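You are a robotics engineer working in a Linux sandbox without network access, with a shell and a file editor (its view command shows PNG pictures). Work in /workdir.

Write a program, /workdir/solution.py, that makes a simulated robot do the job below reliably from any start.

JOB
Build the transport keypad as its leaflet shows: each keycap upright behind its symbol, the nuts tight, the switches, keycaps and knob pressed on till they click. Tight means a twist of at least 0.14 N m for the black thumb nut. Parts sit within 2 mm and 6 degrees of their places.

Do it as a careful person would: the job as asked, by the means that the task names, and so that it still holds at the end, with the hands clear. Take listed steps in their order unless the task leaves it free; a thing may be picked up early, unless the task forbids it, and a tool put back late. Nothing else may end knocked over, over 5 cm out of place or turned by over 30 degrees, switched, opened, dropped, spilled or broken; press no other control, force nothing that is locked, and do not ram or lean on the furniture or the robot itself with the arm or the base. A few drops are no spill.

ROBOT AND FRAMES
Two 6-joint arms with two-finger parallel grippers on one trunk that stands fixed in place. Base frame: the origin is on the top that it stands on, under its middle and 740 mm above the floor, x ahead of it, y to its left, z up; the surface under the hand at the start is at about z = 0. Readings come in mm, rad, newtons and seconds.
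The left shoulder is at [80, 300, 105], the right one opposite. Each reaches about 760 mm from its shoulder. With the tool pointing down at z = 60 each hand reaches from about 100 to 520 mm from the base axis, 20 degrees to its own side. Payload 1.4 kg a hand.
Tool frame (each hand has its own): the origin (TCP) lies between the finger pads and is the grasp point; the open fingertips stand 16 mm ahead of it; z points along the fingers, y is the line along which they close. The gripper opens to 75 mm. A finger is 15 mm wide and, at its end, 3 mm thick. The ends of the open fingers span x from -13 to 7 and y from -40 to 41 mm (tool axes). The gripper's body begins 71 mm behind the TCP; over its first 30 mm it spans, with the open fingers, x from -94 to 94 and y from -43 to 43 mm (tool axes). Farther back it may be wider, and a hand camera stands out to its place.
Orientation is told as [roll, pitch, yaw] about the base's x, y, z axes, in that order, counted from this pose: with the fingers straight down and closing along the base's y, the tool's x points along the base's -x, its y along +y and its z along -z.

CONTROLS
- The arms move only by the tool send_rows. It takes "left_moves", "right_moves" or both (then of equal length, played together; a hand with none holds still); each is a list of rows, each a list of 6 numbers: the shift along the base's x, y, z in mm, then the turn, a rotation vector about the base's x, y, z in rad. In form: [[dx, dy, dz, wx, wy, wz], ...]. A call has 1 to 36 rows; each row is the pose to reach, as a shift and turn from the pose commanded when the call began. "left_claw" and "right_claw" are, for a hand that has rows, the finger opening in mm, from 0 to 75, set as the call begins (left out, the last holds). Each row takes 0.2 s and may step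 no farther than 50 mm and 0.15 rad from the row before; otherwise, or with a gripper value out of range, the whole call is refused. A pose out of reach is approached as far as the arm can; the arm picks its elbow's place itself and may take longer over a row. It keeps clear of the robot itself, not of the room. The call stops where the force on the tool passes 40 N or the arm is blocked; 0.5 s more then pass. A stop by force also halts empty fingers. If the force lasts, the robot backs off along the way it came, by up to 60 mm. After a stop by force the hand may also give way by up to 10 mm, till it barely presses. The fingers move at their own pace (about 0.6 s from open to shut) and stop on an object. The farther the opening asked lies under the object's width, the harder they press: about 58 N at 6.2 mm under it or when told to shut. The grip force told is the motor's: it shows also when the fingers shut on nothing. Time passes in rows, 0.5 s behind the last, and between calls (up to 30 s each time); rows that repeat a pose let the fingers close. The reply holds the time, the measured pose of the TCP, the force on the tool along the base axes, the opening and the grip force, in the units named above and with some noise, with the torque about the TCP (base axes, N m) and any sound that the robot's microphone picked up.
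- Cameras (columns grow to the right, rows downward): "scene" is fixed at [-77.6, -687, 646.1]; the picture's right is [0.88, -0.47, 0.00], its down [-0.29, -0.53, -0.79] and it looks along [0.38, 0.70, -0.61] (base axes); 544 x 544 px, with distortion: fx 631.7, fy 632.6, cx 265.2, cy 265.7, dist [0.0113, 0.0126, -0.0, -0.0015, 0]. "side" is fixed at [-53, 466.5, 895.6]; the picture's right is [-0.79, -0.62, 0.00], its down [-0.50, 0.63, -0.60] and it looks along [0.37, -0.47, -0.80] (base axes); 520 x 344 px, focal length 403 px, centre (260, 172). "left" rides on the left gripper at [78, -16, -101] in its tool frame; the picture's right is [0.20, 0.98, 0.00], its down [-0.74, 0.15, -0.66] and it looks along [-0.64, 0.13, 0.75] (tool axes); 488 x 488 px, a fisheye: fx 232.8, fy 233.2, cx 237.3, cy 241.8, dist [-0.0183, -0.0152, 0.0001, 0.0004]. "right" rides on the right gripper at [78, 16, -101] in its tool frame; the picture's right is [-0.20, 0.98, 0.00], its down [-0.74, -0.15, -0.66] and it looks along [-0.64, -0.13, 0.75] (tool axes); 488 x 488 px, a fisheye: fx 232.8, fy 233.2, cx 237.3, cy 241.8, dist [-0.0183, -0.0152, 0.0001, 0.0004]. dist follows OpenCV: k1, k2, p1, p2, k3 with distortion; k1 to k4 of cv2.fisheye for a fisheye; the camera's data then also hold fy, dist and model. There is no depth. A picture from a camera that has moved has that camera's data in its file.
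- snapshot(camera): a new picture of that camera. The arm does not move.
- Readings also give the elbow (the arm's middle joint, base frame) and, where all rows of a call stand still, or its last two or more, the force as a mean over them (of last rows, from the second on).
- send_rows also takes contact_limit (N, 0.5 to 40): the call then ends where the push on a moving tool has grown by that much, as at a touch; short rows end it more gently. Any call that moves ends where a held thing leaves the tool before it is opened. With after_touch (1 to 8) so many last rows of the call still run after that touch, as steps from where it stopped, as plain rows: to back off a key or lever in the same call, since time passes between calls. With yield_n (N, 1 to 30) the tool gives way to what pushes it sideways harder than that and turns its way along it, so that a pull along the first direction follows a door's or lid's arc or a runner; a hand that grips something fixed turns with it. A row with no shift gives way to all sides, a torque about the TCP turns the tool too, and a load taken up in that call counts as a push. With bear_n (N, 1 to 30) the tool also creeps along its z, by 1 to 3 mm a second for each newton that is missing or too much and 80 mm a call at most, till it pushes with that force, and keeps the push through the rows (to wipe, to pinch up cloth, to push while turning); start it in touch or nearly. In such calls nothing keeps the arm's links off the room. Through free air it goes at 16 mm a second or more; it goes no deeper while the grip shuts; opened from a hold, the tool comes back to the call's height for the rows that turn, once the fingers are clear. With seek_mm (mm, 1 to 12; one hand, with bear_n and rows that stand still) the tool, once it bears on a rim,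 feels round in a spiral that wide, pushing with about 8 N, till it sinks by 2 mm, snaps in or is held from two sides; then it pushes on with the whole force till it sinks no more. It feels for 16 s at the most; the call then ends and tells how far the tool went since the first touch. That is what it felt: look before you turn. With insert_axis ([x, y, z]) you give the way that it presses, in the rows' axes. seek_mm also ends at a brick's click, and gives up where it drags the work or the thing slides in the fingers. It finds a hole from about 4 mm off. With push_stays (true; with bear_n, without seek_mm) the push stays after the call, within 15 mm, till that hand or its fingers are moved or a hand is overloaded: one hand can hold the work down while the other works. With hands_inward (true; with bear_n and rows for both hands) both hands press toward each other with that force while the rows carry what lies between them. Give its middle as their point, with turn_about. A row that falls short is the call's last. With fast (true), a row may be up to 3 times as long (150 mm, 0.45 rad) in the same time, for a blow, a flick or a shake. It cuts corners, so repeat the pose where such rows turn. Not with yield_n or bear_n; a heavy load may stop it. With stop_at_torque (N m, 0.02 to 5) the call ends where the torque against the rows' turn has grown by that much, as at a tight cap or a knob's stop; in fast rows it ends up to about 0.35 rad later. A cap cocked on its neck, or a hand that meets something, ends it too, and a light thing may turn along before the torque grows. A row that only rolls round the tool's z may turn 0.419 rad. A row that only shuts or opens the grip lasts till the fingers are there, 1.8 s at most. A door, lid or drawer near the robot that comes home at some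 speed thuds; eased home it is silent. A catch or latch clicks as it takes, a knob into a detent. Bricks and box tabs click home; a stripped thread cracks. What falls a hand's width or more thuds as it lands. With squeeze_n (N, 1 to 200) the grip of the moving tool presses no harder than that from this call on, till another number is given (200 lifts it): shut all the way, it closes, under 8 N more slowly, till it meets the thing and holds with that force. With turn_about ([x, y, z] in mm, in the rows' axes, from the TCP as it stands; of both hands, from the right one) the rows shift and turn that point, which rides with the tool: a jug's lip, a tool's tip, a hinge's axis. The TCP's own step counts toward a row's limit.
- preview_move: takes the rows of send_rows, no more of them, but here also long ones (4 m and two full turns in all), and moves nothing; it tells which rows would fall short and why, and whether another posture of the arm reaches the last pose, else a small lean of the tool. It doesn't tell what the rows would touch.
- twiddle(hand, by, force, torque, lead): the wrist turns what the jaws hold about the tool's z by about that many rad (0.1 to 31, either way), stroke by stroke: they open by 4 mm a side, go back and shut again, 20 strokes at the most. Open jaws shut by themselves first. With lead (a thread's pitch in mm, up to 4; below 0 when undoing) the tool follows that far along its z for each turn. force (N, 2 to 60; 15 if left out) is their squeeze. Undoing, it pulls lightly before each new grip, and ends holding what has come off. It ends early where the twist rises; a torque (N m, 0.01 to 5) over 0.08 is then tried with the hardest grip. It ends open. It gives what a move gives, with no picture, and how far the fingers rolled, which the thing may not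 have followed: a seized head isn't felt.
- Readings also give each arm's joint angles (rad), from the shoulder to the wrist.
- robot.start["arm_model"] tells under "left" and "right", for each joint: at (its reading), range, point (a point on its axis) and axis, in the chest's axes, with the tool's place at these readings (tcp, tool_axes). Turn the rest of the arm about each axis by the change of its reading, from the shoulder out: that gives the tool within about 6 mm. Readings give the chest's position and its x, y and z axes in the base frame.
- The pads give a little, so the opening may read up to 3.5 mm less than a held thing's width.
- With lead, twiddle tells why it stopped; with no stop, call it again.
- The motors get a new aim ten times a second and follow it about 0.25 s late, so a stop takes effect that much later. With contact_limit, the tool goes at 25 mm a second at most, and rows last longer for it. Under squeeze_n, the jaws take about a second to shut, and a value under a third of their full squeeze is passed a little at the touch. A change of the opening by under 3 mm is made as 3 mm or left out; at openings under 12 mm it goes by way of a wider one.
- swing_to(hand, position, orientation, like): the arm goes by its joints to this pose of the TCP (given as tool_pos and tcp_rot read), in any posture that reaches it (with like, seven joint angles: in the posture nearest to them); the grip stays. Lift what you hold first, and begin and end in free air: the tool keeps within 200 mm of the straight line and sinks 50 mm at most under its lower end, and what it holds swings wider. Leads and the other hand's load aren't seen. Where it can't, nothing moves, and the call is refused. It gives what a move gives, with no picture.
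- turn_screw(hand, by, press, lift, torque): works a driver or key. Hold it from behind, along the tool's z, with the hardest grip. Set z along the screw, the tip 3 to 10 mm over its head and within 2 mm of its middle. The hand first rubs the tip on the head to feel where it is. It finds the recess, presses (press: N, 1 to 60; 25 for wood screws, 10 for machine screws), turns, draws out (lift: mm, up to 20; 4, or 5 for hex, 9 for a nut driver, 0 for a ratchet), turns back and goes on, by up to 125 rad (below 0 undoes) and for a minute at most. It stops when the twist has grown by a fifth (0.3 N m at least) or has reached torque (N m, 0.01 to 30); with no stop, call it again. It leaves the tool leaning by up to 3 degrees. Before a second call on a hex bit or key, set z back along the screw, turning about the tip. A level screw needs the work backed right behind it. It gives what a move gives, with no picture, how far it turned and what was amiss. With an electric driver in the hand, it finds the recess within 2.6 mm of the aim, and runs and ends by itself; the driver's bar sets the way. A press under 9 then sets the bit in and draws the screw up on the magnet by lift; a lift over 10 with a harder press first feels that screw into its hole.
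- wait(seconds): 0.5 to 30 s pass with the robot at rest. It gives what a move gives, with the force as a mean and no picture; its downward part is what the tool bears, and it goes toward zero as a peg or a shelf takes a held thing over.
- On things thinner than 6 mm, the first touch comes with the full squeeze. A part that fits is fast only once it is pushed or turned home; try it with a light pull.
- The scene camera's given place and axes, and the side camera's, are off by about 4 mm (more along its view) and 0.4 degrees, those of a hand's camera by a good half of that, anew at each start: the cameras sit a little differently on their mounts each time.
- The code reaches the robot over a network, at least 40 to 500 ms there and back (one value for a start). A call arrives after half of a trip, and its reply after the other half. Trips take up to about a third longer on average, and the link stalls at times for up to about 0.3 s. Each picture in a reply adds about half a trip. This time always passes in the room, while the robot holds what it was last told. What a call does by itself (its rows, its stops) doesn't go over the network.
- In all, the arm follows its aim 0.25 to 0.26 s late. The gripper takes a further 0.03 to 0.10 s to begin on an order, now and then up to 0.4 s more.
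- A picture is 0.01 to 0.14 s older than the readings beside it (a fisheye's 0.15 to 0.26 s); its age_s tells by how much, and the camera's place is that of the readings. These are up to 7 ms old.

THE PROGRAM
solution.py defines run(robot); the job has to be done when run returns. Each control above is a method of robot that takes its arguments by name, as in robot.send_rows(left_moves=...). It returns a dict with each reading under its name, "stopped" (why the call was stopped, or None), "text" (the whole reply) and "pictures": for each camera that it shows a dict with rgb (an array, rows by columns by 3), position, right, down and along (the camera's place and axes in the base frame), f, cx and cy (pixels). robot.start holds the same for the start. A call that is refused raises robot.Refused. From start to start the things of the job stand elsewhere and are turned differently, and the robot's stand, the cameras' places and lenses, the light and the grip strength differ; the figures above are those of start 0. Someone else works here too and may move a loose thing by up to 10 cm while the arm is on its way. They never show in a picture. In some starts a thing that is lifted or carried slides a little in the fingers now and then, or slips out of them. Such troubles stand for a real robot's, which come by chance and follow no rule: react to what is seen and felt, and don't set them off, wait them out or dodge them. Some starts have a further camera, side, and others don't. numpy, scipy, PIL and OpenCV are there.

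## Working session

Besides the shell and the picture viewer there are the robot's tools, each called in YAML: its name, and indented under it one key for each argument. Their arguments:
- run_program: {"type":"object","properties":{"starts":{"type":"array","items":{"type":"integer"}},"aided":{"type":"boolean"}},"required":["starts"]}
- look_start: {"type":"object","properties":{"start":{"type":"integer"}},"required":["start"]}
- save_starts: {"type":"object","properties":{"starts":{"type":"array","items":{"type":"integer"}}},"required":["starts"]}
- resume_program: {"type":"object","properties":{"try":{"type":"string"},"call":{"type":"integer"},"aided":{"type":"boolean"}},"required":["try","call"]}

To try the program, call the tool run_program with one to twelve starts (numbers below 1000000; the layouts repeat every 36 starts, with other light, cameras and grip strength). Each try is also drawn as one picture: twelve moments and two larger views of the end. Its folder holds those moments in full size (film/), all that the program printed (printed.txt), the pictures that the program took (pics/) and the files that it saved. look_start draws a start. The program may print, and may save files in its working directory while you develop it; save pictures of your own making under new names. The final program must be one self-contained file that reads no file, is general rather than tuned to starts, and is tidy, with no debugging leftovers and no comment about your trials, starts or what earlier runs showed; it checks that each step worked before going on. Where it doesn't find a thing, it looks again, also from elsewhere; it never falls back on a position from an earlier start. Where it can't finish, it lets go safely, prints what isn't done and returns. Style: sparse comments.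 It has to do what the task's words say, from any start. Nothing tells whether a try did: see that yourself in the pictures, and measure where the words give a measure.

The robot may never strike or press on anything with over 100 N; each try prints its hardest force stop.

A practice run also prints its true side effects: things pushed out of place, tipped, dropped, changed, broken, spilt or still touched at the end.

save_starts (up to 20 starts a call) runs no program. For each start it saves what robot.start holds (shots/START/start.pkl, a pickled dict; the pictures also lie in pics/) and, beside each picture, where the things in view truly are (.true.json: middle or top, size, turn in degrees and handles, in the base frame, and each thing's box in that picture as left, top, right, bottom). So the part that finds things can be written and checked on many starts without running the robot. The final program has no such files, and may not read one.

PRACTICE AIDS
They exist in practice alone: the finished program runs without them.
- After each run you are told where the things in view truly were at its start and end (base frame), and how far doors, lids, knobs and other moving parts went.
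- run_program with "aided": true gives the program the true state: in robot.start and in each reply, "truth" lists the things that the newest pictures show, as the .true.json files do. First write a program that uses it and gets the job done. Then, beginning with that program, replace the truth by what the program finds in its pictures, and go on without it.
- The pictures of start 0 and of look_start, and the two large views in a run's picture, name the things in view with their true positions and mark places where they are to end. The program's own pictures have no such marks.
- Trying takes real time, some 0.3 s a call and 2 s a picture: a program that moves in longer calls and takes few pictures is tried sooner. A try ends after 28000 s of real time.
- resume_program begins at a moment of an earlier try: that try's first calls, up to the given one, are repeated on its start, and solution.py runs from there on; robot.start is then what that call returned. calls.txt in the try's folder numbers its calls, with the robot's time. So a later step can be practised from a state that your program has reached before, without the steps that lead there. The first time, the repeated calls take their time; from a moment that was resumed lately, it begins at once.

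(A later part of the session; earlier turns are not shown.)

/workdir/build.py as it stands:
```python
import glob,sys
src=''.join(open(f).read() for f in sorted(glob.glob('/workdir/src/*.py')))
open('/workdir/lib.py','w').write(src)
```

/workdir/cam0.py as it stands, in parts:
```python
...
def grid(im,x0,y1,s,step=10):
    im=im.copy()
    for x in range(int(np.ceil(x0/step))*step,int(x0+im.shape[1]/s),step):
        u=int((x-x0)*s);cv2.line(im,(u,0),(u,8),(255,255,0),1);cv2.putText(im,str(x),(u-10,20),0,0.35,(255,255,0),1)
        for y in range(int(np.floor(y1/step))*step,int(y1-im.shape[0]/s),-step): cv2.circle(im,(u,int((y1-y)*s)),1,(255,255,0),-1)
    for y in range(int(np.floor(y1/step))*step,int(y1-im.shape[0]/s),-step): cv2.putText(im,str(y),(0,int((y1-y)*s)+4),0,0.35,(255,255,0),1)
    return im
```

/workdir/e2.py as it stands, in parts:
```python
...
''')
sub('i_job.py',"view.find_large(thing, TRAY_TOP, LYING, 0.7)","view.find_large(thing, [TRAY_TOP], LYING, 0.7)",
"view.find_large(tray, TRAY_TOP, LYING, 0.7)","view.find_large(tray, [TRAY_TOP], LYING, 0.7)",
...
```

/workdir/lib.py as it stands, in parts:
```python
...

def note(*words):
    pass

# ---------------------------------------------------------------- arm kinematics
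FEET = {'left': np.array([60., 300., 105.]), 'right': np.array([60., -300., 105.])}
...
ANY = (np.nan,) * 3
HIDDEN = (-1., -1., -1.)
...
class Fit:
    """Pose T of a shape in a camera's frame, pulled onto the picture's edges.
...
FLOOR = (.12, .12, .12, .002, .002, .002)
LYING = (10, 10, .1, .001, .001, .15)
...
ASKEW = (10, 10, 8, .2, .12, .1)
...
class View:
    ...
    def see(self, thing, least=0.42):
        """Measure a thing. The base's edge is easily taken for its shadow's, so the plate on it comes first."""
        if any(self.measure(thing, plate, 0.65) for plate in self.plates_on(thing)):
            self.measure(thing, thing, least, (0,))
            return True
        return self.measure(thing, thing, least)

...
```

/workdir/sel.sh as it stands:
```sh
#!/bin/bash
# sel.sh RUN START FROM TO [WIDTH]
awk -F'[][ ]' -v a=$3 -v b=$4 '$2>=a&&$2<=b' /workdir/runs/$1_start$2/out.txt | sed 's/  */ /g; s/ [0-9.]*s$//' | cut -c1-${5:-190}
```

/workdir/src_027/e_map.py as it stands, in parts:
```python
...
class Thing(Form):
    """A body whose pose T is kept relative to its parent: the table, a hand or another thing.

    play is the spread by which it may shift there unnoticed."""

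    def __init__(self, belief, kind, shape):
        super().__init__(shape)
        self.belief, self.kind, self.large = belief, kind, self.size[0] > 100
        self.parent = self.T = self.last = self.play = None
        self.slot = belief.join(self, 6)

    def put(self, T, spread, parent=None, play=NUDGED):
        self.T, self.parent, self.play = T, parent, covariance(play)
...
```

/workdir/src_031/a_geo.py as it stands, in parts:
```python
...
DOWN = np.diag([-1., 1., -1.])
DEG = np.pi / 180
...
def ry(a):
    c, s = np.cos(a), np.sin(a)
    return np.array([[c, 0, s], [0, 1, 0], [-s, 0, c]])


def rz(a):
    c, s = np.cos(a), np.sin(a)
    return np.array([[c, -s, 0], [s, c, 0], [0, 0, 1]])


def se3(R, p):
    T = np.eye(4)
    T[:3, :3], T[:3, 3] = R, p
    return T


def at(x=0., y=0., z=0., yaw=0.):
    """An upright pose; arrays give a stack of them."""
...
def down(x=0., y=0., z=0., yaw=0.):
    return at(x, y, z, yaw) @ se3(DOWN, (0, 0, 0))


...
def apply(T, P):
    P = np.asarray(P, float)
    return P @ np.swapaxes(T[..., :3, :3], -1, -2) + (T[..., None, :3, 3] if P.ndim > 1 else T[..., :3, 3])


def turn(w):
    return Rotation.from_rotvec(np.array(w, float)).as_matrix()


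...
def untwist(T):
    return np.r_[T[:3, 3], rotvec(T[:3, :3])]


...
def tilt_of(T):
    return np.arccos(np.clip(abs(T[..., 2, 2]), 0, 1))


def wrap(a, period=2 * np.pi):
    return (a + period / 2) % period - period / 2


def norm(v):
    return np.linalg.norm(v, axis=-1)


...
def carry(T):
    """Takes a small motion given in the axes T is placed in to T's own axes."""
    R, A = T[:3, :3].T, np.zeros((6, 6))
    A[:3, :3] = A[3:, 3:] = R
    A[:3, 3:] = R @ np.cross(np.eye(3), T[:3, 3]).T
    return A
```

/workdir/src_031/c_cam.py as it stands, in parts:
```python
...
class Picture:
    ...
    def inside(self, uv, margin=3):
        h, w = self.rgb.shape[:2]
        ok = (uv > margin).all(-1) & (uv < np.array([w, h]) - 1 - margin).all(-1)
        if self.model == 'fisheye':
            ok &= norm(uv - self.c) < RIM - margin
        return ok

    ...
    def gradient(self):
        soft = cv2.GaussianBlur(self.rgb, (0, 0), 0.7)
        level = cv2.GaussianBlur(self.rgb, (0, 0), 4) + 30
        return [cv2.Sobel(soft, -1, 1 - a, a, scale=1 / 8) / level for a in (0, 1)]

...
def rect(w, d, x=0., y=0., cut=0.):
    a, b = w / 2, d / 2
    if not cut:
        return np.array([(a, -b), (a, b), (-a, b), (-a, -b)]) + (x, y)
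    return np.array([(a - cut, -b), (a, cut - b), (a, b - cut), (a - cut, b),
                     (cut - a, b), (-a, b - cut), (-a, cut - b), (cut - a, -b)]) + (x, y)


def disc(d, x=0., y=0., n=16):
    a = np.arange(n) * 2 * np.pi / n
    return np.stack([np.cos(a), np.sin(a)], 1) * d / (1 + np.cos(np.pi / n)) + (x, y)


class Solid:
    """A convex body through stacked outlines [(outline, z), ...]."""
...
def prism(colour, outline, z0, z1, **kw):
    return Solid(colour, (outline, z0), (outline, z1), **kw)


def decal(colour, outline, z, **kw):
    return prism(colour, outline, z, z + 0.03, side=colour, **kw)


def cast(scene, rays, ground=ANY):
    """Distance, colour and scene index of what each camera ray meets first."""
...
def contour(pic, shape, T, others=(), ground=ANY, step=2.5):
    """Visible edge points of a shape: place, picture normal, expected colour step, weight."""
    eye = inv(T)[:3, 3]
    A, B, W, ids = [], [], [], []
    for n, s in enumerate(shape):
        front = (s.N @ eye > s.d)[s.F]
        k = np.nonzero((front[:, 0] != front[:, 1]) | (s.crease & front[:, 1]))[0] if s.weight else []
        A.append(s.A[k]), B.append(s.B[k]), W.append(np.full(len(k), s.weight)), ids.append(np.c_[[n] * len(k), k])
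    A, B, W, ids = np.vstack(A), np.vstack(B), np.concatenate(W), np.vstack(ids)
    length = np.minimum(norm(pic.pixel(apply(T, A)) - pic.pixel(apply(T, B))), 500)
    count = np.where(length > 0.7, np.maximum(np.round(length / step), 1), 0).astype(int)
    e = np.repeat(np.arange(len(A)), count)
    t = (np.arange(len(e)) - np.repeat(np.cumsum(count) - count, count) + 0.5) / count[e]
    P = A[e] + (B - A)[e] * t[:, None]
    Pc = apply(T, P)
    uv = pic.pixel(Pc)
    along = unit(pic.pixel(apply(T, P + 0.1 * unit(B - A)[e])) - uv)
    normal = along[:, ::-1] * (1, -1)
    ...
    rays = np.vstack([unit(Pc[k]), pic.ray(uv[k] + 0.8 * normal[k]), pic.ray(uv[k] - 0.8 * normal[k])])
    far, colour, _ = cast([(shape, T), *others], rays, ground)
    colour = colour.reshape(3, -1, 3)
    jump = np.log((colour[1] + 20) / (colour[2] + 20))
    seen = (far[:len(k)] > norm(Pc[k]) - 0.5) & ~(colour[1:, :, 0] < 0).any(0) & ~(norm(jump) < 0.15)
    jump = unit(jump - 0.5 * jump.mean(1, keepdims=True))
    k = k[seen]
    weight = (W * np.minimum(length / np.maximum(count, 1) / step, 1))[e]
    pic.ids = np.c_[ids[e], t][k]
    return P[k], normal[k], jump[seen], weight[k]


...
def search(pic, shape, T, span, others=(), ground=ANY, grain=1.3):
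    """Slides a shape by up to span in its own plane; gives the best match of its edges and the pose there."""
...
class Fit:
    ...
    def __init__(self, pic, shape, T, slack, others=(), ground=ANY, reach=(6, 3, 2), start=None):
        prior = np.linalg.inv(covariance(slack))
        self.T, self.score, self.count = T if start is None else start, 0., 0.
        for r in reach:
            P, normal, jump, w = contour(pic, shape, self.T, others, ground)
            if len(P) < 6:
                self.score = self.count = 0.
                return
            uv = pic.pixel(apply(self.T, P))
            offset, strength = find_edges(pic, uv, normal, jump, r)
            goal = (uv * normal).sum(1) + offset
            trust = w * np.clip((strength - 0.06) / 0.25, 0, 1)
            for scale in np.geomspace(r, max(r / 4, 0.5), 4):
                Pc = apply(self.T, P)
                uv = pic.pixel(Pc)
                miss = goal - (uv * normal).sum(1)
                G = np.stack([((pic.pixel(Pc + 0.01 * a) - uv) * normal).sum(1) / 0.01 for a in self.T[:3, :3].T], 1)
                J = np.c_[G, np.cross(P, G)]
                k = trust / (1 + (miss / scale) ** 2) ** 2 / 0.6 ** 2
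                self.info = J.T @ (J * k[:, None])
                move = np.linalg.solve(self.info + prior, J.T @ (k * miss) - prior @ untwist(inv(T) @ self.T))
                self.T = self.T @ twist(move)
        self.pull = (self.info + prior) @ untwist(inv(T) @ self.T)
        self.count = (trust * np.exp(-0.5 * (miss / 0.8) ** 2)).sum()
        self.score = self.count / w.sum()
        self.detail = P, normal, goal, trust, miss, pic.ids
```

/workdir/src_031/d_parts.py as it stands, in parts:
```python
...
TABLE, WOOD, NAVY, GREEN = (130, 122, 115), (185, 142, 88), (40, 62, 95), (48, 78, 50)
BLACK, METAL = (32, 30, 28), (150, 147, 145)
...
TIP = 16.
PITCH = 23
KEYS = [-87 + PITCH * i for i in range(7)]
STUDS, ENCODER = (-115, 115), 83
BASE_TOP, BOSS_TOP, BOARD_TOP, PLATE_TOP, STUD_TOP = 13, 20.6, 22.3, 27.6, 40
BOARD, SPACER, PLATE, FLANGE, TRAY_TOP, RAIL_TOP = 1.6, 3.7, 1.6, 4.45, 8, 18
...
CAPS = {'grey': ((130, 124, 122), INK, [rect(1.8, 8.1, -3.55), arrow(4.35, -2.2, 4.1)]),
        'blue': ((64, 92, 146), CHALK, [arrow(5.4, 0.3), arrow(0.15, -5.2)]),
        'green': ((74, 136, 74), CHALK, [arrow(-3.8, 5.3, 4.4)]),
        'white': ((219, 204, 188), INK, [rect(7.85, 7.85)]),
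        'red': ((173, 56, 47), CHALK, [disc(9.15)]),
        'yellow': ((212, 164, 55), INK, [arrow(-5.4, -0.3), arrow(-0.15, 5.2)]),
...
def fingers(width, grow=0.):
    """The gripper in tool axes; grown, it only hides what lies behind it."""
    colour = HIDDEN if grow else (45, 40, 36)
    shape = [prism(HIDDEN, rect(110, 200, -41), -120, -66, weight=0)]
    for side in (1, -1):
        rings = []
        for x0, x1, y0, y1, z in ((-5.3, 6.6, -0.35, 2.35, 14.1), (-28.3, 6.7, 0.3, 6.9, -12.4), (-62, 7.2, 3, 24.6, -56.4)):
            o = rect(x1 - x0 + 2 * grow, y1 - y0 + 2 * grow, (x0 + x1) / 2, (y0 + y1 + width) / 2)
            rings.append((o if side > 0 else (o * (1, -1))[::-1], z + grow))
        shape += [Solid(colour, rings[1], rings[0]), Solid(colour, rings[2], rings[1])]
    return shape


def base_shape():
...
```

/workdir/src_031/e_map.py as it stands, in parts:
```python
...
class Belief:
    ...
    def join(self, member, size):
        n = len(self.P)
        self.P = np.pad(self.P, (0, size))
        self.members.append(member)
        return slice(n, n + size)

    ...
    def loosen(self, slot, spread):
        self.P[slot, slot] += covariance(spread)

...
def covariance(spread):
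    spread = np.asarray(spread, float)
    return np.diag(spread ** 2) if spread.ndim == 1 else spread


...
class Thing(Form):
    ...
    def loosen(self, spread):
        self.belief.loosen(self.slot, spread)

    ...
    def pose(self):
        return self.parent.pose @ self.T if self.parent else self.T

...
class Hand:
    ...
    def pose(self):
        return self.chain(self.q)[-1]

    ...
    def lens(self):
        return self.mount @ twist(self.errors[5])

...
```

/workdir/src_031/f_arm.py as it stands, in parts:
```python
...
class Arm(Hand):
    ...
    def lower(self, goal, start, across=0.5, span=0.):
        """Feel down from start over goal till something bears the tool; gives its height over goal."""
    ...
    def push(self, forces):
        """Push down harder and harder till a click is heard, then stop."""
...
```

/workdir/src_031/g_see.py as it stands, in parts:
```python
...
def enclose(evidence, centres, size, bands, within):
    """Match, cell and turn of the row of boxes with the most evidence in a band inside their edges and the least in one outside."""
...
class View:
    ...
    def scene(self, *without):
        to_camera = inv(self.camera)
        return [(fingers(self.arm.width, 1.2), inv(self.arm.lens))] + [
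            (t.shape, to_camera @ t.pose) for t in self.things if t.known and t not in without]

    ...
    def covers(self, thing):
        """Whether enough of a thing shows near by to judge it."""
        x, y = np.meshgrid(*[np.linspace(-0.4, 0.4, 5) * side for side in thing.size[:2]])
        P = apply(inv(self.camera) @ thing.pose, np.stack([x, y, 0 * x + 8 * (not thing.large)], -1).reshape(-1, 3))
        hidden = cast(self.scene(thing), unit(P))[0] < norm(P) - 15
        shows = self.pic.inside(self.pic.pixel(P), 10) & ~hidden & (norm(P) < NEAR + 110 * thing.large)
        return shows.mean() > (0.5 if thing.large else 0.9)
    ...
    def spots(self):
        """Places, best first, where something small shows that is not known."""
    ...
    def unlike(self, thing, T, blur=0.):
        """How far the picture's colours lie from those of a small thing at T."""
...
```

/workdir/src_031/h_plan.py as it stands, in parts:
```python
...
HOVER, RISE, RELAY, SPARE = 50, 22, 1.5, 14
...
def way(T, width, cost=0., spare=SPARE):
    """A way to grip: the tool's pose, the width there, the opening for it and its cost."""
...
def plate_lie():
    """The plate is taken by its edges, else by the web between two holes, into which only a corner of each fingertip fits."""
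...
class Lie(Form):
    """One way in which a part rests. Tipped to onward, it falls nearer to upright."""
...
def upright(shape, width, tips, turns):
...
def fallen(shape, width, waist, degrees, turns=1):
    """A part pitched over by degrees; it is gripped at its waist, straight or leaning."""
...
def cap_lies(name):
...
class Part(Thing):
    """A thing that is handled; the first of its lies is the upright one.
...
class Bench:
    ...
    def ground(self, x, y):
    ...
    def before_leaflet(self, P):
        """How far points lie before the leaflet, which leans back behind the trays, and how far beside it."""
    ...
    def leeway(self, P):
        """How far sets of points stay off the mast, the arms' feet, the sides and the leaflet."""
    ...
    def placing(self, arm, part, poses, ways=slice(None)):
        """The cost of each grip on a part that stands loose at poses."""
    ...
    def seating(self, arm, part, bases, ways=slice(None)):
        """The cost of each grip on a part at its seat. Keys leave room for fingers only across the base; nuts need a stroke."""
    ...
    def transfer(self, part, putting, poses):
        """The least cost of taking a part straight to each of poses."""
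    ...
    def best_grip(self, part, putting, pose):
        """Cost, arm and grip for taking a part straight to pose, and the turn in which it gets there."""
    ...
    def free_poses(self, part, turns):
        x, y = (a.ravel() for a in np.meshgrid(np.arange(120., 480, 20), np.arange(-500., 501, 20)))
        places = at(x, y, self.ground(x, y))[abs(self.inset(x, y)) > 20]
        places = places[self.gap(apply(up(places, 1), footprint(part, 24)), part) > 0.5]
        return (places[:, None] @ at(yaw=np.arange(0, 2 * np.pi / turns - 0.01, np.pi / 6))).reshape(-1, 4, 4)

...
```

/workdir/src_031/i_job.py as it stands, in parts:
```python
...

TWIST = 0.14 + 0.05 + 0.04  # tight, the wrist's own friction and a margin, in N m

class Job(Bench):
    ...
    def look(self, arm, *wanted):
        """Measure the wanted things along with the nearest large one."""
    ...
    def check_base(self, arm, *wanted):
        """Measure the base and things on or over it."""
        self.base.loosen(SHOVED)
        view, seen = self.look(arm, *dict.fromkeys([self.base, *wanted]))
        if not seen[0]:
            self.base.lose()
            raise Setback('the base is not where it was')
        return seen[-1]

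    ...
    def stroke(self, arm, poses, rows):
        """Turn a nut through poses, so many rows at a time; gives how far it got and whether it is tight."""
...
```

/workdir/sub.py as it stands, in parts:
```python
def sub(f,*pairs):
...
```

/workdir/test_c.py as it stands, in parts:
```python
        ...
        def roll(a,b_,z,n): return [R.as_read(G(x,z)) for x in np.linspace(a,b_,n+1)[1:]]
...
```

```bash
cd /workdir && ./sel.sh 031 468 296 345 150 | grep -v 'route\|spot' | grep -v '\] [lr] 1 ' | head -60; echo; ./sel.sh 031 479 884 892 220 | grep -v 'spot'
```

```text
[303 t568] # lowered nut -1.33 [-0.4 -0.43] [0. 0.] False
[304 t569] r 3 [318.3 12.2 48.5] y120.7 t0.2 F [-3.4 -3.4 -4.3] Tz -0.05 w 21.10 16.20
[314 t580] # lowered nut 6.13 [ 0.34 -0.01] [0.3 0. ] False
[314 t580] # in nut 1 [ 0.36 0.01 -6.13 0.26 0.04 0.02]
[316 t583] r 4 {'claw': 35.1} [319.2 12.1 57.7] y120.5 t0.3 F [0.3 0.7 0. ] Tz -0.01 w 35.10 0.00
[317 t585] r 5 [319.5 13.1 79.4] y120.6 t0.3 F [-0.2 -1.6 -1.4] Tz 0.01 w 35.10 0.10
[318 t585] fit plate 0.94 334 s9 [-0.72 0.12 -0.42 -0.68 0.12 0.16] sd [0.65 0.77 0.75]
[318 t585] fit base 0.88 275 s10 [ 0.27 0.47 0.6 0.47 -0.14 -0.05] sd [0.26 0.23 0.37]
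[318 t585] fit nut 0.06 2 s1 [ 0.02 -0.09 -1.44 0.34 0.08 -0.02] sd [0.27 0.3 1.54]
[318 t585] fit nut 0.06 2 s0 [ 0.03 -0.07 -1.68 0.27 0.12 -0.01] sd [0.27 0.3 1.84]
[318 t585] fit nut 0.10 4 s2 [ 0.07 0.15 -6.35 0.08 0.28 -0.01] sd [0.27 0.3 4.29]
[318 t585] # seated nut False [ 0. 0. 5. 0. 0. -0.]
[318 t585] !! the nut is not on its seat; trying again
[319 t587] == fit_on nut cpu68
[319 t587] == find nut cpu68
[320 t591] r 13 {'claw': 75.0} [323.5 20.6 91.6] y50.6 t10.9 F [ 0. -0.1 -0.7] Tz 0.02 w 75.00 0.10
[321 t591] fit nut 0.94 37 s0 [-0.81 -0.11 1.68 -0.09 0.19 0.41] sd [10.16 10.17 0.64]
[321 t591] == pick right nut ((21), (0)) cpu69
[322 t597] r 17 {'claw': 34.7} [354. -27. 46.9] y-44.7 t0.4 F [ 0.4 0.4 -0. ] Tz 0.01 w 33.50 0.10
[323 t597] fit plate 0.96 342 s5 [-0.63 -0.61 -1.61 -0.36 -0.19 -0.09] sd [0.72 0.76 0.8 ]
[323 t597] fit base 0.86 227 s5 [-0.28 0.53 -0.04 0.17 0.03 0.03] sd [0.44 0.24 0.37]
[323 t597] # unlike nut [0.09]
[323 t597] fit nut 0.91 40 s1 [-1.36 0.72 1.73 0.14 -0.14 -0.83] sd [0.77 0.66 0.33]
[324 t600] r 5 [354. -27.5 31.8] y-45.2 t0.3 F [ 0.1 -0.1 -0. ] Tz 0.02 w 33.50 0.00
[325 t600] fit plate 0.95 330 s5 [ 0.34 -0.59 -0.08 -0.19 0. -0.06] sd [0.37 0.35 0.43]
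[325 t600] fit base 0.88 229 s3 [ 0.01 0.34 0.11 0.05 0.01 -0.01] sd [0.27 0.16 0.25]
[325 t600] fit nut 0.86 39 s0 [-0.53 0.65 1.48 0.29 0.11 0.09] sd [0.31 0.31 0.28]
[326 t602] r 2 [354.2 -27. 28.3] y-45.2 t0.5 F [-0.4 -0.3 1. ] Tz 0.00 w 33.50 0.00
[327 t603] r 2 [352.9 -28. 24.7] y-45.4 t0.1 F [ 0.8 -0.2 0.8] Tz 0.00 w 33.50 0.10
[328 t604] r 2 [353.4 -29.7 23.5] y-45.3 t0.3 F [-0.8 0.2 1.1] Tz -0.01 w 33.50 0.10
[329 t605] r 2 [355. -28.3 25. ] y-45.4 t0.2 F [-1.4 -1.8 -0.7] Tz -0.01 w 33.50 0.10
[330 t606] r 2 [354.9 -28.1 25.1] y-45.4 t0.2 F [ 0.5 -0.5 0.9] Tz 0.01 w 33.50 0.00
[331 t608] r 2 [353.6 -28.6 24.2] y-45.4 t0.2 F [1.6 0.2 0. ] Tz -0.01 w 33.50 0.10
[332 t611] r 6 {'n': 10, 'claw': 0.0} [353.4 -28.6 24.6] y-45.5 t0.2 F [-0.6 -0.6 -0.1] Tz 0.03 w 21.20 12.20
[332 t611] # feel 21.20
[333 t612] r 3 {'claw': 34.7} [353.4 -28.7 24.7] y-45.5 t0.3 F [-0.7 -0.7 -0.2] Tz 0.00 w 34.20 0.00
[337 t618] r 6 {'n': 20, 'claw': 0.0} [353.2 -27. 21.4] y-45.1 t0.1 F [0.2 0. 0.2] Tz 0.00 w 21.10 16.40
[337 t618] # grip nut 0.40 [ 0.8 0.36 0.1 -0.09 -0.01 -0.21]
[338 t626] r 30 [318.8 11.8 73.5] y120.4 t0.3 F [1.6 1.3 0.9] Tz 0.01 w 21.10 16.20
[339 t626] fit plate 0.93 332 s10 [ 0.44 -0.36 -0.18 -0.77 -0.05 0.05] sd [0.68 0.79 0.66]
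[339 t626] fit base 0.79 246 s11 [ 0.25 0.45 0.45 0.48 0.06 -0.09] sd [0.21 0.23 0.29]
[339 t626] fit nut 0.90 28 s0 [ 0.04 0.1 0.56 0.03 0.29 -0.02] sd [0.36 0.36 0.49]

[884 t1444] fit rack 0.64 152 s0 [-0.05 -0.14 0.09 -0.01 -0.15 -0.03] sd [0.66 0.6 0.59]
[884 t1444] # rummage [345.08 269.53 26. ] 0.03 0.03
[884 t1444] # route 9.00 9.00 30 (0, 500)
[885 t1451] l 12 [274.6 297.6 126.7] y-0.6 t0.2 F [ 0.2 -0.3 -0.8] Tz -0.03 w 74.90 0.00
[885 t1451] # route 9.00 9.00 30 (0, 500)
[886 t1453] r 5 {'claw': 75.0} [ 288.6 -280. 90.1] y4.9 t0.3 F [-0.4 -0.4 0.7] Tz 0.02 w 74.60 0.00
[887 t1453] fit tray 0.87 278 s2 [ 0.02 -0.12 0.78 0.17 -0.13 0.03] sd [0.66 0.62 0.58]
[887 t1453] # unlike grey [0.07 0.17 0.11 0.17]
[887 t1453] fit grey 0.93 53 s1 [ 1.42 -0.74 2.78 0.19 0.03 0.05] sd [0.25 0.25 0.33]
[887 t1453] # unlike blue [0.13 0.23 0.21 0.27]
[887 t1453] fit blue 0.91 47 s1 [ 0.39 -0.77 1.24 0.64 -0.34 0.06] sd [0.19 0.2 0.26]
[887 t1453] fit purple 0.77 34 s1 [ 0.99 -2.11 5.95 -0.29 -0.82 0.78] sd [10.25 10.16 0.45]
[887 t1453] == tip_over purple cpu239
[887 t1453] == move_to purple None cpu239
[887 t1453] !! no way to move the purple; trying again
[888 t1455] r 3 [ 288.6 -280. 102. ] y4.9 t0.3 F [ 0.2 0.2 -2.1] Tz 0.06 w 74.60 0.20
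[888 t1455] == fit_on purple cpu239
[888 t1455] == find purple cpu239
[888 t1455] == salvage purple [ 177.92 -341.31 8. ] cpu239
[888 t1455] # route 9.00 9.00 30 (0, 500)
[889 t1458] r 10 {'claw': 35.6} [ 183.6 -340.5 50. ] y43.0 t0.4 F [2.4 0.7 1.5] Tz -0.08 w 35.60 0.10 right hand out of reach, approached as far as the arm can: row 7 (row 7: the arm would meet the robot's body; short by
[889 t1458] !! the way was blocked; trying again
[890 t1459] r 1 [ 182.3 -340.4 62.6] y42.9 t0.2 F [-0.4 -0.6 -0.4] Tz -0.01 w 35.60 0.00
[890 t1459] == fit_on purple cpu241
[890 t1459] == find purple cpu241
[890 t1459] == salvage purple [ 177.92 -341.31 8. ] cpu241
[890 t1459] # route 9.00 9.00 30 (0, 500)
[891 t1463] r 7 {'claw': 35.6} [ 177.4 -341.4 43.7] y59.5 t0.2 F [0.5 0.3 0.7] Tz 0.01 w 35.60 0.00
[892 t1463] fit tray 0.91 69 s6 [ 0.8 -1.91 -0.57 -0.07 0.16 -0.4 ] sd [0.69 0.76 0.9 ]
```

```bash
cd /workdir && cat > e1.py <<'EOF'
from sub import *
sub('i_job.py','TWIST = 0.14 + 0.05 + 0.04','TWIST = 0.14 + 0.05 + 0.06')
sub('c_cam.py',"""    A, B, W, ids = [], [], [], []
    for n, s in enumerate(shape):
""","""    edges = []
    for s in shape:
""","""        A.append(s.A[k]), B.append(s.B[k]), W.append(np.full(len(k), s.weight)), ids.append(np.c_[[n] * len(k), k])
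    A, B, W, ids = np.vstack(A), np.vstack(B), np.concatenate(W), np.vstack(ids)
""","""        edges.append((s.A[k], s.B[k], np.full(len(k), s.weight)))
    A, B, W = map(np.concatenate, zip(*edges))
""","    pic.ids = np.c_[ids[e], t][k]\n","","        self.detail = P, normal, goal, trust, miss, pic.ids\n","")
EOF
python3 e1.py; python3 build.py; cat > final.py <<'EOF'
# final.py : lib.py without the development notes -> keypad.py
import re,ast,collections
s=open('/workdir/lib.py').read()
s=s.replace('def note(*words):\n    pass\n','\n')
s=re.sub(r'^ *note\(.*\n','',s,flags=re.M)
s=re.sub(r'\n+(# -{20,})',r'\n\n\n\1',s);s=re.sub(r'\n{4,}','\n\n\n',s).rstrip()+'\n'
s=re.sub(r'(import Rotation)\n\n\n',r'\1\n\n',s)
open('/workdir/keypad.py','w').write(s)
t=ast.parse(s);words=collections.Counter(re.findall(r'\w+',s))
for n in ast.walk(t):
    if isinstance(n,(ast.FunctionDef,ast.ClassDef)) and words[n.name]<2 and n.name!='run': print('unused',n.name)
    if isinstance(n,ast.FunctionDef):
        loads={x.id for x in ast.walk(n) if isinstance(x,ast.Name) and isinstance(x.ctx,ast.Load)}
        for v in {x.id for x in ast.walk(n) if isinstance(x,ast.Name) and isinstance(x.ctx,ast.Store)}|{a.arg for a in n.args.args}:
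            if v not in loads and v not in('_','self'): print('unused in',n.name,v)
    if isinstance(n,ast.Name) and isinstance(n.ctx,ast.Store) and words[n.id]<2: print('unused',n.id)
    if isinstance(n,ast.Attribute) and isinstance(n.ctx,ast.Store) and words[n.attr]<2: print('unused attr',n.attr)
L=s.split('\n');print(len(L),'lines',len(s),'chars; longer than 120:',sum(len(l)>120 for l in L),'130:',sum(len(l)>130 for l in L),'max',max(map(len,L)))
EOF
python3 final.py; python3 -m pyflakes --version; python3 -m black --version; awk 'length>120{print FILENAME":"FNR}' src/*.py | wc -l
```

```text
unused wrap
unused in check_base view
1937 lines 94513 chars; longer than 120: 62 130: 27 max 152
63
python3.13: No module named pyflakes
python3.13: No module named black
```

```bash
cd /workdir && awk 'length>120 && !/^ *note\(/{print substr(FILENAME,5,1)":"FNR":"$0}' src/*.py
```

```text
b:27:    pitch, lean, roll = np.arctan2(M[..., 0, 2], M[..., 2, 2]), np.arcsin(-M[..., 1, 2]), np.arctan2(M[..., 1, 0], M[..., 1, 1])
d:34:        for x0, x1, y0, y1, z in ((-5.3, 6.6, -0.35, 2.35, 14.1), (-28.3, 6.7, 0.3, 6.9, -12.4), (-62, 7.2, 3, 24.6, -56.4)):
d:47:                  Solid(ANY, (disc(4.4, x, n=8), BOSS_TOP), (disc(4.4, x, n=8), 39), (disc(2.8, x, n=8), STUD_TOP), weight=0.3)]
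d:55:    shape += [decal(ANY, disc(6, x, n=12), 0) for x in STUDS] + [decal((25, 35, 28), disc(3.2, x, n=8), 0) for x in KEYS]
d:71:    return [prism(BLACK, disc(14.2), 0, 4.5), prism(BLACK, disc(20.6), 4.5, 12.1)] + [decal((8, 8, 8), disc(5.2, n=8), z) for z in (-0.03, 12.1)]
d:76:    return [Solid(BLACK, (rect(8.5, 8.5), 0), (housing, 5), weight=0), prism((60, 52, 42), rect(15.7, 15.7), 5, 6.15, weight=0.5),
e:55:    play is the spread by which it may shift there unnoticed; trail holds the places where it was missed since it was last held."""
e:106:        self.mount = se3((inv(self.read) @ Picture(start['pictures'][name]).T)[:3, :3], (78, 16 if name == 'right' else -16, -101))
e:109:        return se3(Rotation.from_euler('xyz', reply[self.name + '_tcp_rot']).as_matrix() @ DOWN, reply[self.name + '_tool_pos'])
e:126:        self.belief.loosen(self.slot, (self.SPREAD * np.array([[.01], [.01], [.01], [.01], [1], [0]])).ravel() * np.sqrt(fresh))
e:149:        J[:, self.slot][:, :30] = np.hstack([carry(inv(foot) @ T), joints, joints * self.play, joints * moment, np.eye(6)])
f:86:            short = 'out of reach' in reply['text'] and norm(untwist(inv(self.aim) @ self.read) * (1, 1, 1, 150, 150, 150)) > 15
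g:5:LARGE = {'base': ([BASE_TOP], LYING), 'board': ([18], ASKEW), 'plate': ([RAIL_TOP + PLATE], (10, 10, .3, .004, .004, .1))}
g:35:    """Match, cell and turn of the row of boxes with the most evidence in a band inside their edges and the least in one outside."""
g:79:        fit = Fit(self.pic, fingers(self.arm.width), Z, H @ P @ H.T + covariance(FLOOR), ground=(150, 130, 100), reach=(8, 4, 2))
g:152:        return [T @ about @ at(k * PITCH, yaw=yaw) @ inv(about) for k in (0, 1, -1, 2, -2)[:3 if thing.kind == 'base' else 5] for yaw in (0, np.pi)]
g:190:        """Poses at height z in which a large thing encloses its colour where that is unexplained, or its holes the dark."""
g:199:            found.append((KEYS[3], *enclose(dark * shows, np.subtract(KEYS, KEYS[3]), (14, 14), ((-8, -1), (1, 7)), within)))
g:209:        shows = (cast([(thing.shape, Z), *self.scene(thing)], rays.reshape(-1, 3))[1] == face).all(-1) & self.pic.inside(uv).ravel()
g:224:        odd = norm(light - 0.7 * light.mean(-1, keepdims=True)) * ~ndimage.binary_dilation(height > TRAY_TOP + 1, iterations=2)
g:230:        """How much colours and corners that nothing known accounts for show round points; NaN where they are out of sight."""
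g:234:        meant, light = np.log(np.where(shows[..., None], expected, rgb) + 20), np.log(cv2.GaussianBlur(rgb, (0, 0), 0.6) + 20)
g:239:        colour = ndimage.grey_opening(np.clip(np.maximum(norm(odd - grey[..., None]) / 0.12 - 1, abs(grey) / 0.3 - 1.7), 0, 1) * shows, 3)
g:240:        slope, plain = np.stack(np.gradient(light.mean(-1)), -1), shows & (ndimage.morphological_gradient(faces, 7) == 0)
g:252:        _, colour, owner = cast([(thing.shape, Z), (fingers(self.arm.width, 1.2), inv(self.arm.lens))], rays.reshape(-1, 3))
g:258:        light = np.log((soft(seen, blur) + 20).mean(1) / (soft(meant, np.hypot(norm(Z[:3, 3]) / 200, blur)) + 20).mean(1))
g:263:        """How ill a small shape at T accounts for the patch of the picture round centre, whatever the light on its surroundings."""
g:279:        scores, poses = zip(*(search(self.pic, lie.shape, Z, 6, others, TABLE) for Z in inv(self.camera) @ place @ at(yaw=yaws)))
g:281:        fits = [Fit(self.pic, lie.shape, poses[k], (3, 3, 1, .01, .01, .2), others, TABLE, (3, 2, 2)) for k in peaks[:most]]
g:310:            missing = [p for p in wanted if p.T is None and not p.large and all(norm(q[:2] - place[:2, 3]) > 12 for q in p.trail[1:])]
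h:15:    points += [(x, y, z) for z, back, thick in levels for x in np.linspace(back - margin, 7 + margin, 5 if z > -15 else 3)
h:37:    return [way(at(x, 0, -depth, yaw) @ se3(ry(pitch * DEG), (0, 0, 0)) @ down(z=TIP), width, (x / 70) ** 2 + (pitch / 20) ** 2 + cost, spare)
h:42:    return Lie(base_shape(), [way(down(z=BASE_TOP + 1 + TIP, yaw=k * np.pi / 2), (36, 8)[k % 2], 0.5 * (k % 2)) for k in range(4)])
h:53:    """The plate is taken by its edges, else by the web between two holes, into which only a corner of each fingertip fits."""
h:54:    webs = [way(at(x, 0, -depth, yaw) @ se3(ry(pitch * DEG), (4 * np.sign(pitch), 0, 0)) @ down(-6.5 * np.sign(pitch), 0, TIP), 9, (x / 70) ** 2 + cost)
h:85:    ways = [way(se3(ry(lean), middle) @ down(z=TIP - min((middle[2] - 2 - 3.7 * np.sin(lean)) / np.cos(lean), 2.5), yaw=yaw), width)
h:102:    return [upright(shape, 16.9, 3, {'white': 4, 'red': 4, 'purple': 2}.get(name, 1)), fallen(shape, 17.5, 4, 100), fallen(shape, 17.5, 4, 180, 4)]
h:118:        self.lies, self.squeeze, self.home, self.seat, self.entry, self.sunk, self.forces = lies, squeeze, home, seat, entry, sunk, forces
h:148:        self.plate = plate = Part(belief, 'plate', [plate_lie()], 30, base, at(z=PLATE_TOP), STUD_TOP - PLATE_TOP + PLATE, 2.5)
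h:151:        self.switches = [Part(belief, 'switch', switch, 40, plate, at(x, 0, -FLANGE), FLANGE, 2.3, (12, 17, 22)) for x in KEYS]
h:152:        self.caps = [Part(belief, name, cap_lies(name), 30, plate, at(x, 0, 8.2), 3, 3, (13, 18, 23, 26)) for x, name in zip(KEYS, CAPS)]
h:176:        return np.max([(t.size[:2] / 2 - abs(apply(inv(t.T), P)[..., :2])).min(-1) if t.T is not None else P[..., 2] - 99
h:191:        return np.min([np.hypot(x, y) - 45, feet, left + 280 - y, y - right + 300, np.maximum(*self.before_leaflet(P))], 0).min(-1)
h:198:        return np.min([self.leeway(P), (P[..., 1] * np.sign(FEET[arm.name][1])).min(-1) + 230, norm(out) - 100 - 180 * tilt_of(T)], 0)
h:227:        """The cost of each grip on a part at its seat. Keys leave room for fingers only across the base; nuts need a stroke."""
h:233:            cost = np.mean([np.roll(cost, k, -2) for k in range(-3, 4)], 0) + np.isinf(cost).mean(-2, keepdims=True) * 3 - 1
h:251:        return costs.min(), self.arms[side], (spin, way), part.spins[there[side, :, way].argmin()] @ inv(part.spins[spin])
h:255:        poses = at(*np.meshgrid(np.arange(130, 400, 15), np.arange(-240, 241, 15), np.arange(0, 360, 10) * DEG, indexing='ij')[:2], 0,
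h:266:                cost = np.minimum(cost, RELAY + np.min([self.seating(arm, part, poses).min((-1, -2)) for arm in self.arms], 0))
h:279:        onward = [(self.placing(arm, part, poses).min(-2) + self.seating(arm, part, self.base.pose).min(0)).min(-1) for arm in self.arms]
h:280:        cost = self.transfer(part, self.placing, poses) + np.min(onward, 0) + norm(poses[:, :2, 3] - part.pose[:2, 3]) / 1000
h:305:        yaw, aside, rise = (a.ravel() for a in np.meshgrid(np.arange(0, 360, 15) * DEG, np.arange(-4, 5, 2), np.arange(-6, 7, 1.5)))
h:308:        cost = (aside / 5) ** 2 + (rise / 5 + 0.6) ** 2 + np.where(gap > 0, np.exp(-abs(gap)), np.inf) + 0.2 * np.cos(2 * yaw + self.dice.uniform(0, 6))
h:325:        options = [(pitch, turned, far) for pitch in (0, 0.2, 0.4, 0.6) for turned in np.arange(-1.5, 1.6, 0.3) for far in (75, 100, 130, 170)]
h:326:        T = np.array([se3(rz(swing) @ ry(-pitch) @ rz(turned) @ DOWN, point) @ at(-25, 0, -far) for pitch, turned, far in options])
h:333:        """Readings that lead up, back from the leaflet, across and down to goal, as low and direct as keeps clear of everything."""
i:57:            places = [at(x, y, self.ground(x, y)) for x, y, z in view.spots() if self.leeway(np.array([[x, y, z]])) > 20]
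i:262:        """Take a part in a grip that suits its seat, righted and by way of a stopover if need be; gives the hand and the turn."""
i:308:            height = arm.lower(at(*axes @ shifts[odds.argmax()]) @ goal, part.entry + 2.5, 0.8 if part.large else 0.5, 115 * part.large)
i:311:            if (arm.clicked or height < part.sunk) and not (part.kind == 'nut' and height < 1.5) and (not part.forces or arm.push(part.forces)):
i:408:        return self.best_grip(part, self.seating, self.base.pose)[0] if part.T is not None and part.onward is None else np.inf
i:418:                    doubtful = [p for p in doubtful if not (view.covers(p) and view.see(p) and view.unlike(p, p.pose) < 0.5)]
```

```bash
cd /workdir && cat > e2.py <<'EOF'
import glob
R={
('b',27):"""    pitch, roll = np.arctan2(M[..., 0, 2], M[..., 2, 2]), np.arctan2(M[..., 1, 0], M[..., 1, 1])
    lean = np.arcsin(-M[..., 1, 2])""",
('d',34):"""        for x0, x1, y0, y1, z in sections:""",
('d',47):"""                  Solid(ANY, *[(disc(d, x, n=8), z) for d, z in ((4.4, BOSS_TOP), (4.4, 39), (2.8, STUD_TOP))],
                        weight=0.3)]""",
('d',55):"""    shape += [decal(ANY, disc(6, x, n=12), 0) for x in STUDS]
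    shape += [decal((25, 35, 28), disc(3.2, x, n=8), 0) for x in KEYS]""",
('d',71):"""    bore = [decal((8, 8, 8), disc(5.2, n=8), z) for z in (-0.03, 12.1)]
    return [prism(BLACK, disc(14.2), 0, 4.5), prism(BLACK, disc(20.6), 4.5, 12.1), *bore]""",
('d',76):"""    return [Solid(BLACK, (rect(8.5, 8.5), 0), (housing, 5), weight=0),
            prism((60, 52, 42), rect(15.7, 15.7), 5, 6.15, weight=0.5),""",
('e',55):'''    play is the spread by which it may shift there unnoticed.
    trail holds the places where it has been missed since it was last held."""''',
('e',106):"""        lens = inv(self.read) @ Picture(start['pictures'][name]).T
        self.mount = se3(lens[:3, :3], (78, 16 if name == 'right' else -16, -101))""",
('e',109):"""        R = Rotation.from_euler('xyz', reply[self.name + '_tcp_rot']).as_matrix()
        return se3(R @ DOWN, reply[self.name + '_tool_pos'])""",
('e',126):"""        drift = np.repeat([.01, .01, .01, .01, 1, 0], 6)
        self.belief.loosen(self.slot, self.SPREAD.ravel() * drift * np.sqrt(fresh))""",
('e',149):"""        J[:, self.slot][:, :30] = np.c_[carry(inv(foot) @ T), joints, joints * self.play, joints * moment, np.eye(6)]""",
('f',86):"""            behind = norm(untwist(inv(self.aim) @ self.read) * np.repeat([1, 150], 3))
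            short = 'out of reach' in reply['text'] and behind > 15""",
('g',5):"""LARGE = {'base': ([BASE_TOP], LYING), 'board': ([18], ASKEW),
         'plate': ([RAIL_TOP + PLATE], (10, 10, .3, .004, .004, .1))}""",
('g',35):'''    """Match, cell and turn of the row of boxes with most evidence in an inner band and least in an outer one."""''',
('g',79):"""        slack = H @ P @ H.T + covariance(FLOOR)
        fit = Fit(self.pic, fingers(self.arm.width), Z, slack, ground=(150, 130, 100), reach=(8, 4, 2))""",
('g',152):"""        steps = (0, 1, -1) if thing.kind == 'base' else (0, 1, -1, 2, -2)
        return [T @ about @ at(k * PITCH, yaw=yaw) @ inv(about) for k in steps for yaw in (0, np.pi)]""",
('g',190):'''        """Poses at height z in which a large thing encloses unexplained colour of its own, or its holes the dark."""''',
('g',199):"""            holes = np.subtract(KEYS, KEYS[3])
            found.append((KEYS[3], *enclose(dark * shows, holes, (14, 14), ((-8, -1), (1, 7)), within)))""",
('g',209):"""        expected = cast([(thing.shape, Z), *self.scene(thing)], rays.reshape(-1, 3))[1]
        shows = (expected == face).all(-1) & self.pic.inside(uv).ravel()""",
('g',224):"""        known = ndimage.binary_dilation(height > TRAY_TOP + 1, iterations=2)
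        odd = norm(light - 0.7 * light.mean(-1, keepdims=True)) * ~known""",
('g',230):'''        """How much colour and corners that nothing known accounts for show round points; NaN out of sight."""''',
('g',234):"""        meant = np.log(np.where(shows[..., None], expected, rgb) + 20)
        light = np.log(cv2.GaussianBlur(rgb, (0, 0), 0.6) + 20)""",
('g',239):"""        colour = np.maximum(norm(odd - grey[..., None]) / 0.12 - 1, abs(grey) / 0.3 - 1.7)
        colour = ndimage.grey_opening(np.clip(colour, 0, 1) * shows, 3)""",
('g',240):"""        slope = np.stack(np.gradient(light.mean(-1)), -1)
        plain = shows & (ndimage.morphological_gradient(faces, 7) == 0)""",
('g',252):"""        _, colour, owner = cast([(thing.shape, Z), self.scene()[0]], rays.reshape(-1, 3))""",
('g',258):"""        spread = np.hypot(norm(Z[:3, 3]) / 200, blur)
        light = np.log((soft(seen, blur) + 20).mean(1) / (soft(meant, spread) + 20).mean(1))""",
('g',263):'''        """How ill a small shape at T accounts for the patch round centre, whatever the light on its surroundings."""''',
('g',279):"""        guesses = inv(self.camera) @ place @ at(yaw=yaws)
        scores, poses = zip(*(search(self.pic, lie.shape, Z, 6, others, TABLE) for Z in guesses))""",
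('g',281):"""        slack = 3, 3, 1, .01, .01, .2
        fits = [Fit(self.pic, lie.shape, poses[k], slack, others, TABLE, (3, 2, 2)) for k in peaks[:most]]""",
('g',310):"""            missing = [p for p in wanted if p.T is None and not p.large
                       and all(norm(q[:2] - place[:2, 3]) > 12 for q in p.trail[1:])]""",
('h',15):"""    points += [(x, y, z) for z, back, thick in levels
               for x in np.linspace(back - margin, 7 + margin, 5 if z > -15 else 3)""",
('h',37):"""    return [way(at(x, 0, -depth, yaw) @ se3(ry(pitch * DEG), (0, 0, 0)) @ down(z=TIP), width,
                (x / 70) ** 2 + (pitch / 20) ** 2 + cost, spare)""",
('h',42):'''    """The base is taken by its middle support."""
    ways = [way(down(z=BASE_TOP + 1 + TIP, yaw=k * np.pi / 2), (36, 8)[k % 2], 0.5 * (k % 2)) for k in range(4)]
    return Lie(base_shape(), ways)''',
('h',53):'''    """The plate is taken by its edges, else by the web between two holes, which admit only the fingertips' corners."""
    corner = lambda pitch: se3(ry(pitch * DEG), (4 * np.sign(pitch), 0, 0)) @ down(-6.5 * np.sign(pitch), 0, TIP)''',
('h',54):"""    webs = [way(at(x, 0, -depth, yaw) @ corner(pitch), 9, (x / 70) ** 2 + cost)""",
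('h',85):"""    depth = lambda lean: min((middle[2] - 2 - 3.7 * np.sin(lean)) / np.cos(lean), 2.5)
    ways = [way(se3(ry(lean), middle) @ down(z=TIP - depth(lean), yaw=yaw), width)""",
('h',102):"""    turns = {'white': 4, 'red': 4, 'purple': 2}.get(name, 1)
    return [upright(shape, 16.9, 3, turns), fallen(shape, 17.5, 4, 100), fallen(shape, 17.5, 4, 180, 4)]""",
('h',118):"""        self.lies, self.squeeze, self.home, self.seat = lies, squeeze, home, seat
        self.entry, self.sunk, self.forces = entry, sunk, forces""",
('h',148):"""        self.plate = plate = Part(belief, 'plate', [plate_lie()], 30, base, at(z=PLATE_TOP),
                                  STUD_TOP - PLATE_TOP + PLATE, 2.5)""",
('h',151):"""        self.switches = [Part(belief, 'switch', switch, 40, plate, at(x, 0, -FLANGE), FLANGE, 2.3, (12, 17, 22))
                         for x in KEYS]""",
('h',152):"""        self.caps = [Part(belief, name, cap_lies(name), 30, plate, at(x, 0, 8.2), 3, 3, (13, 18, 23, 26))
                     for x, name in zip(KEYS, CAPS)]""",
('h',176):"""        insets = [(t.size[:2] / 2 - abs(apply(inv(t.T), P)[..., :2])).min(-1) for t in self.trays if t.T is not None]""",
('h',177):"""        return np.max([P[..., 2] - 99, *insets], 0)""",
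('h',191):"""        sides = np.minimum(left + 280 - y, y - right + 300)
        return np.min([np.hypot(x, y) - 45, feet, sides, np.maximum(*self.before_leaflet(P))], 0).min(-1)""",
('h',198):"""        other = (P[..., 1] * np.sign(FEET[arm.name][1])).min(-1) + 230
        return np.min([self.leeway(P), other, norm(out) - 100 - 180 * tilt_of(T)], 0)""",
('h',227):'''        """The cost of each grip on a part at its seat. Keys are gripped across the base; nuts need a stroke."""''',
('h',233):"""            barred = np.isinf(cost).mean(-2, keepdims=True)
            cost = np.mean([np.roll(cost, k, -2) for k in range(-3, 4)], 0) + 3 * barred - 1""",
('h',251):"""        arrival = part.spins[there[side, :, way].argmin()]
        return costs.min(), self.arms[side], (spin, way), arrival @ inv(part.spins[spin])""",
('h',255):"""        x, y, yaw = grid(np.arange(130, 400, 15), np.arange(-240, 241, 15), np.arange(0, 360, 10) * DEG)""",
('h',256):"""        poses = at(x, y, 0, yaw)""",
('h',266):"""                relayed = np.min([self.seating(arm, part, poses).min((-1, -2)) for arm in self.arms], 0)
                cost = np.minimum(cost, RELAY + relayed)""",
('h',279):"""        onward = [(self.placing(arm, part, poses).min(-2) + self.seating(arm, part, self.base.pose).min(0)).min(-1)
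                  for arm in self.arms]""",
('h',280):"""        cost = self.transfer(part, self.placing, poses) + np.min(onward, 0)
        cost += norm(poses[:, :2, 3] - part.pose[:2, 3]) / 1000""",
('h',305):"""        yaw, aside, rise = grid(np.arange(0, 360, 15) * DEG, np.arange(-4, 5, 2), np.arange(-6, 7, 1.5))""",
('h',308):"""        cost = (aside / 5) ** 2 + (rise / 5 + 0.6) ** 2 + np.where(gap > 0, np.exp(-abs(gap)), np.inf)
        cost += 0.2 * np.cos(2 * yaw + self.dice.uniform(0, 6))""",
('h',325):"""        pitch, turned, far = grid((0, 0.2, 0.4, 0.6), np.arange(-1.5, 1.6, 0.3), (75, 100, 130, 170))""",
('h',326):"""        T = np.array([se3(rz(swing) @ ry(-a) @ rz(b) @ DOWN, point) for a, b in zip(pitch, turned)]) @ at(-25, 0, -far)""",
('h',327):None,
('h',333):'''        """Readings that lead up, back from the leaflet, across and down to goal, as low and direct as is clear."""''',
('i',57):"""            spots = view.spots()
            places = [at(x, y, self.ground(x, y)) for x, y, _ in spots[self.leeway(spots[:, None]) > 20]]""",
('i',262):'''        """Take a part in a grip that suits its seat, righted or regripped if need be; gives the hand and the turn."""''',
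('i',308):"""            target = at(*axes @ shifts[odds.argmax()]) @ goal
            height = arm.lower(target, part.entry + 2.5, 0.8 if part.large else 0.5, 115 * part.large)""",
('i',311):"""            entered = (arm.clicked or height < part.sunk) and not (part.kind == 'nut' and height < 1.5)
            if entered and (not part.forces or arm.push(part.forces)):""",
('i',408):"""        if part.T is None or part.onward is not None:
            return np.inf
        return self.best_grip(part, self.seating, self.base.pose)[0]""",
('i',418):"""                    doubtful = [p for p in doubtful
                                if not (view.covers(p) and view.see(p) and view.unlike(p, p.pose) < 0.5)]""",
}
for f in glob.glob('/workdir/src/*.py'):
    k=f.split('/')[-1][0]
    if 'zdev' in f: continue
    L=open(f).read().split('\n');out=[]
    for n,l in enumerate(L,1):
        if (k,n) in R:
            if len(l)<=120: print('short',k,n,l)
            if R[k,n] is not None: out.append(R[k,n])
        else: out.append(l)
    open(f,'w').write('\n'.join(out))
from sub import *
sub('d_parts.py',"""    shape = [prism(HIDDEN, rect(110, 200, -41), -120, -66, weight=0)]
""","""    shape = [prism(HIDDEN, rect(110, 200, -41), -120, -66, weight=0)]
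    sections = (-5.3, 6.6, -0.35, 2.35, 14.1), (-28.3, 6.7, 0.3, 6.9, -12.4), (-62, 7.2, 3, 24.6, -56.4)
""")
sub('a_geo.py','''def wrap(a, period=2 * np.pi):
    return (a + period / 2) % period - period / 2
''','''def grid(*axes):
    return [a.ravel() for a in np.meshgrid(*axes, indexing='ij')]
''')
sub('h_plan.py',"x, y = (a.ravel() for a in np.meshgrid(np.arange(120., 480, 20), np.arange(-500., 501, 20)))","x, y = grid(np.arange(120., 480, 20), np.arange(-500., 501, 20))")
sub('i_job.py',"        view, seen = self.look(arm, *dict.fromkeys([self.base, *wanted]))","        _, seen = self.look(arm, *dict.fromkeys([self.base, *wanted]))")
EOF
cp -r src src_031b; python3 e2.py; python3 build.py; python3 final.py; awk 'length>120{print FNR":"$0}' keypad.py; grep -ln 'wrap(' *.py | tr '\n' ' '
```

```text
short h 177                        for t in self.trays], 0)
short h 256                    np.arange(0, 360, 10) * DEG).reshape(-1, 4, 4)
short h 327         pitch, turned, far = np.transpose(options)
1985 lines 95170 chars; longer than 120: 0 130: 0 max 120
e2.py ev.py t22.py t23.py t47.py t48.py test_c.py 
```

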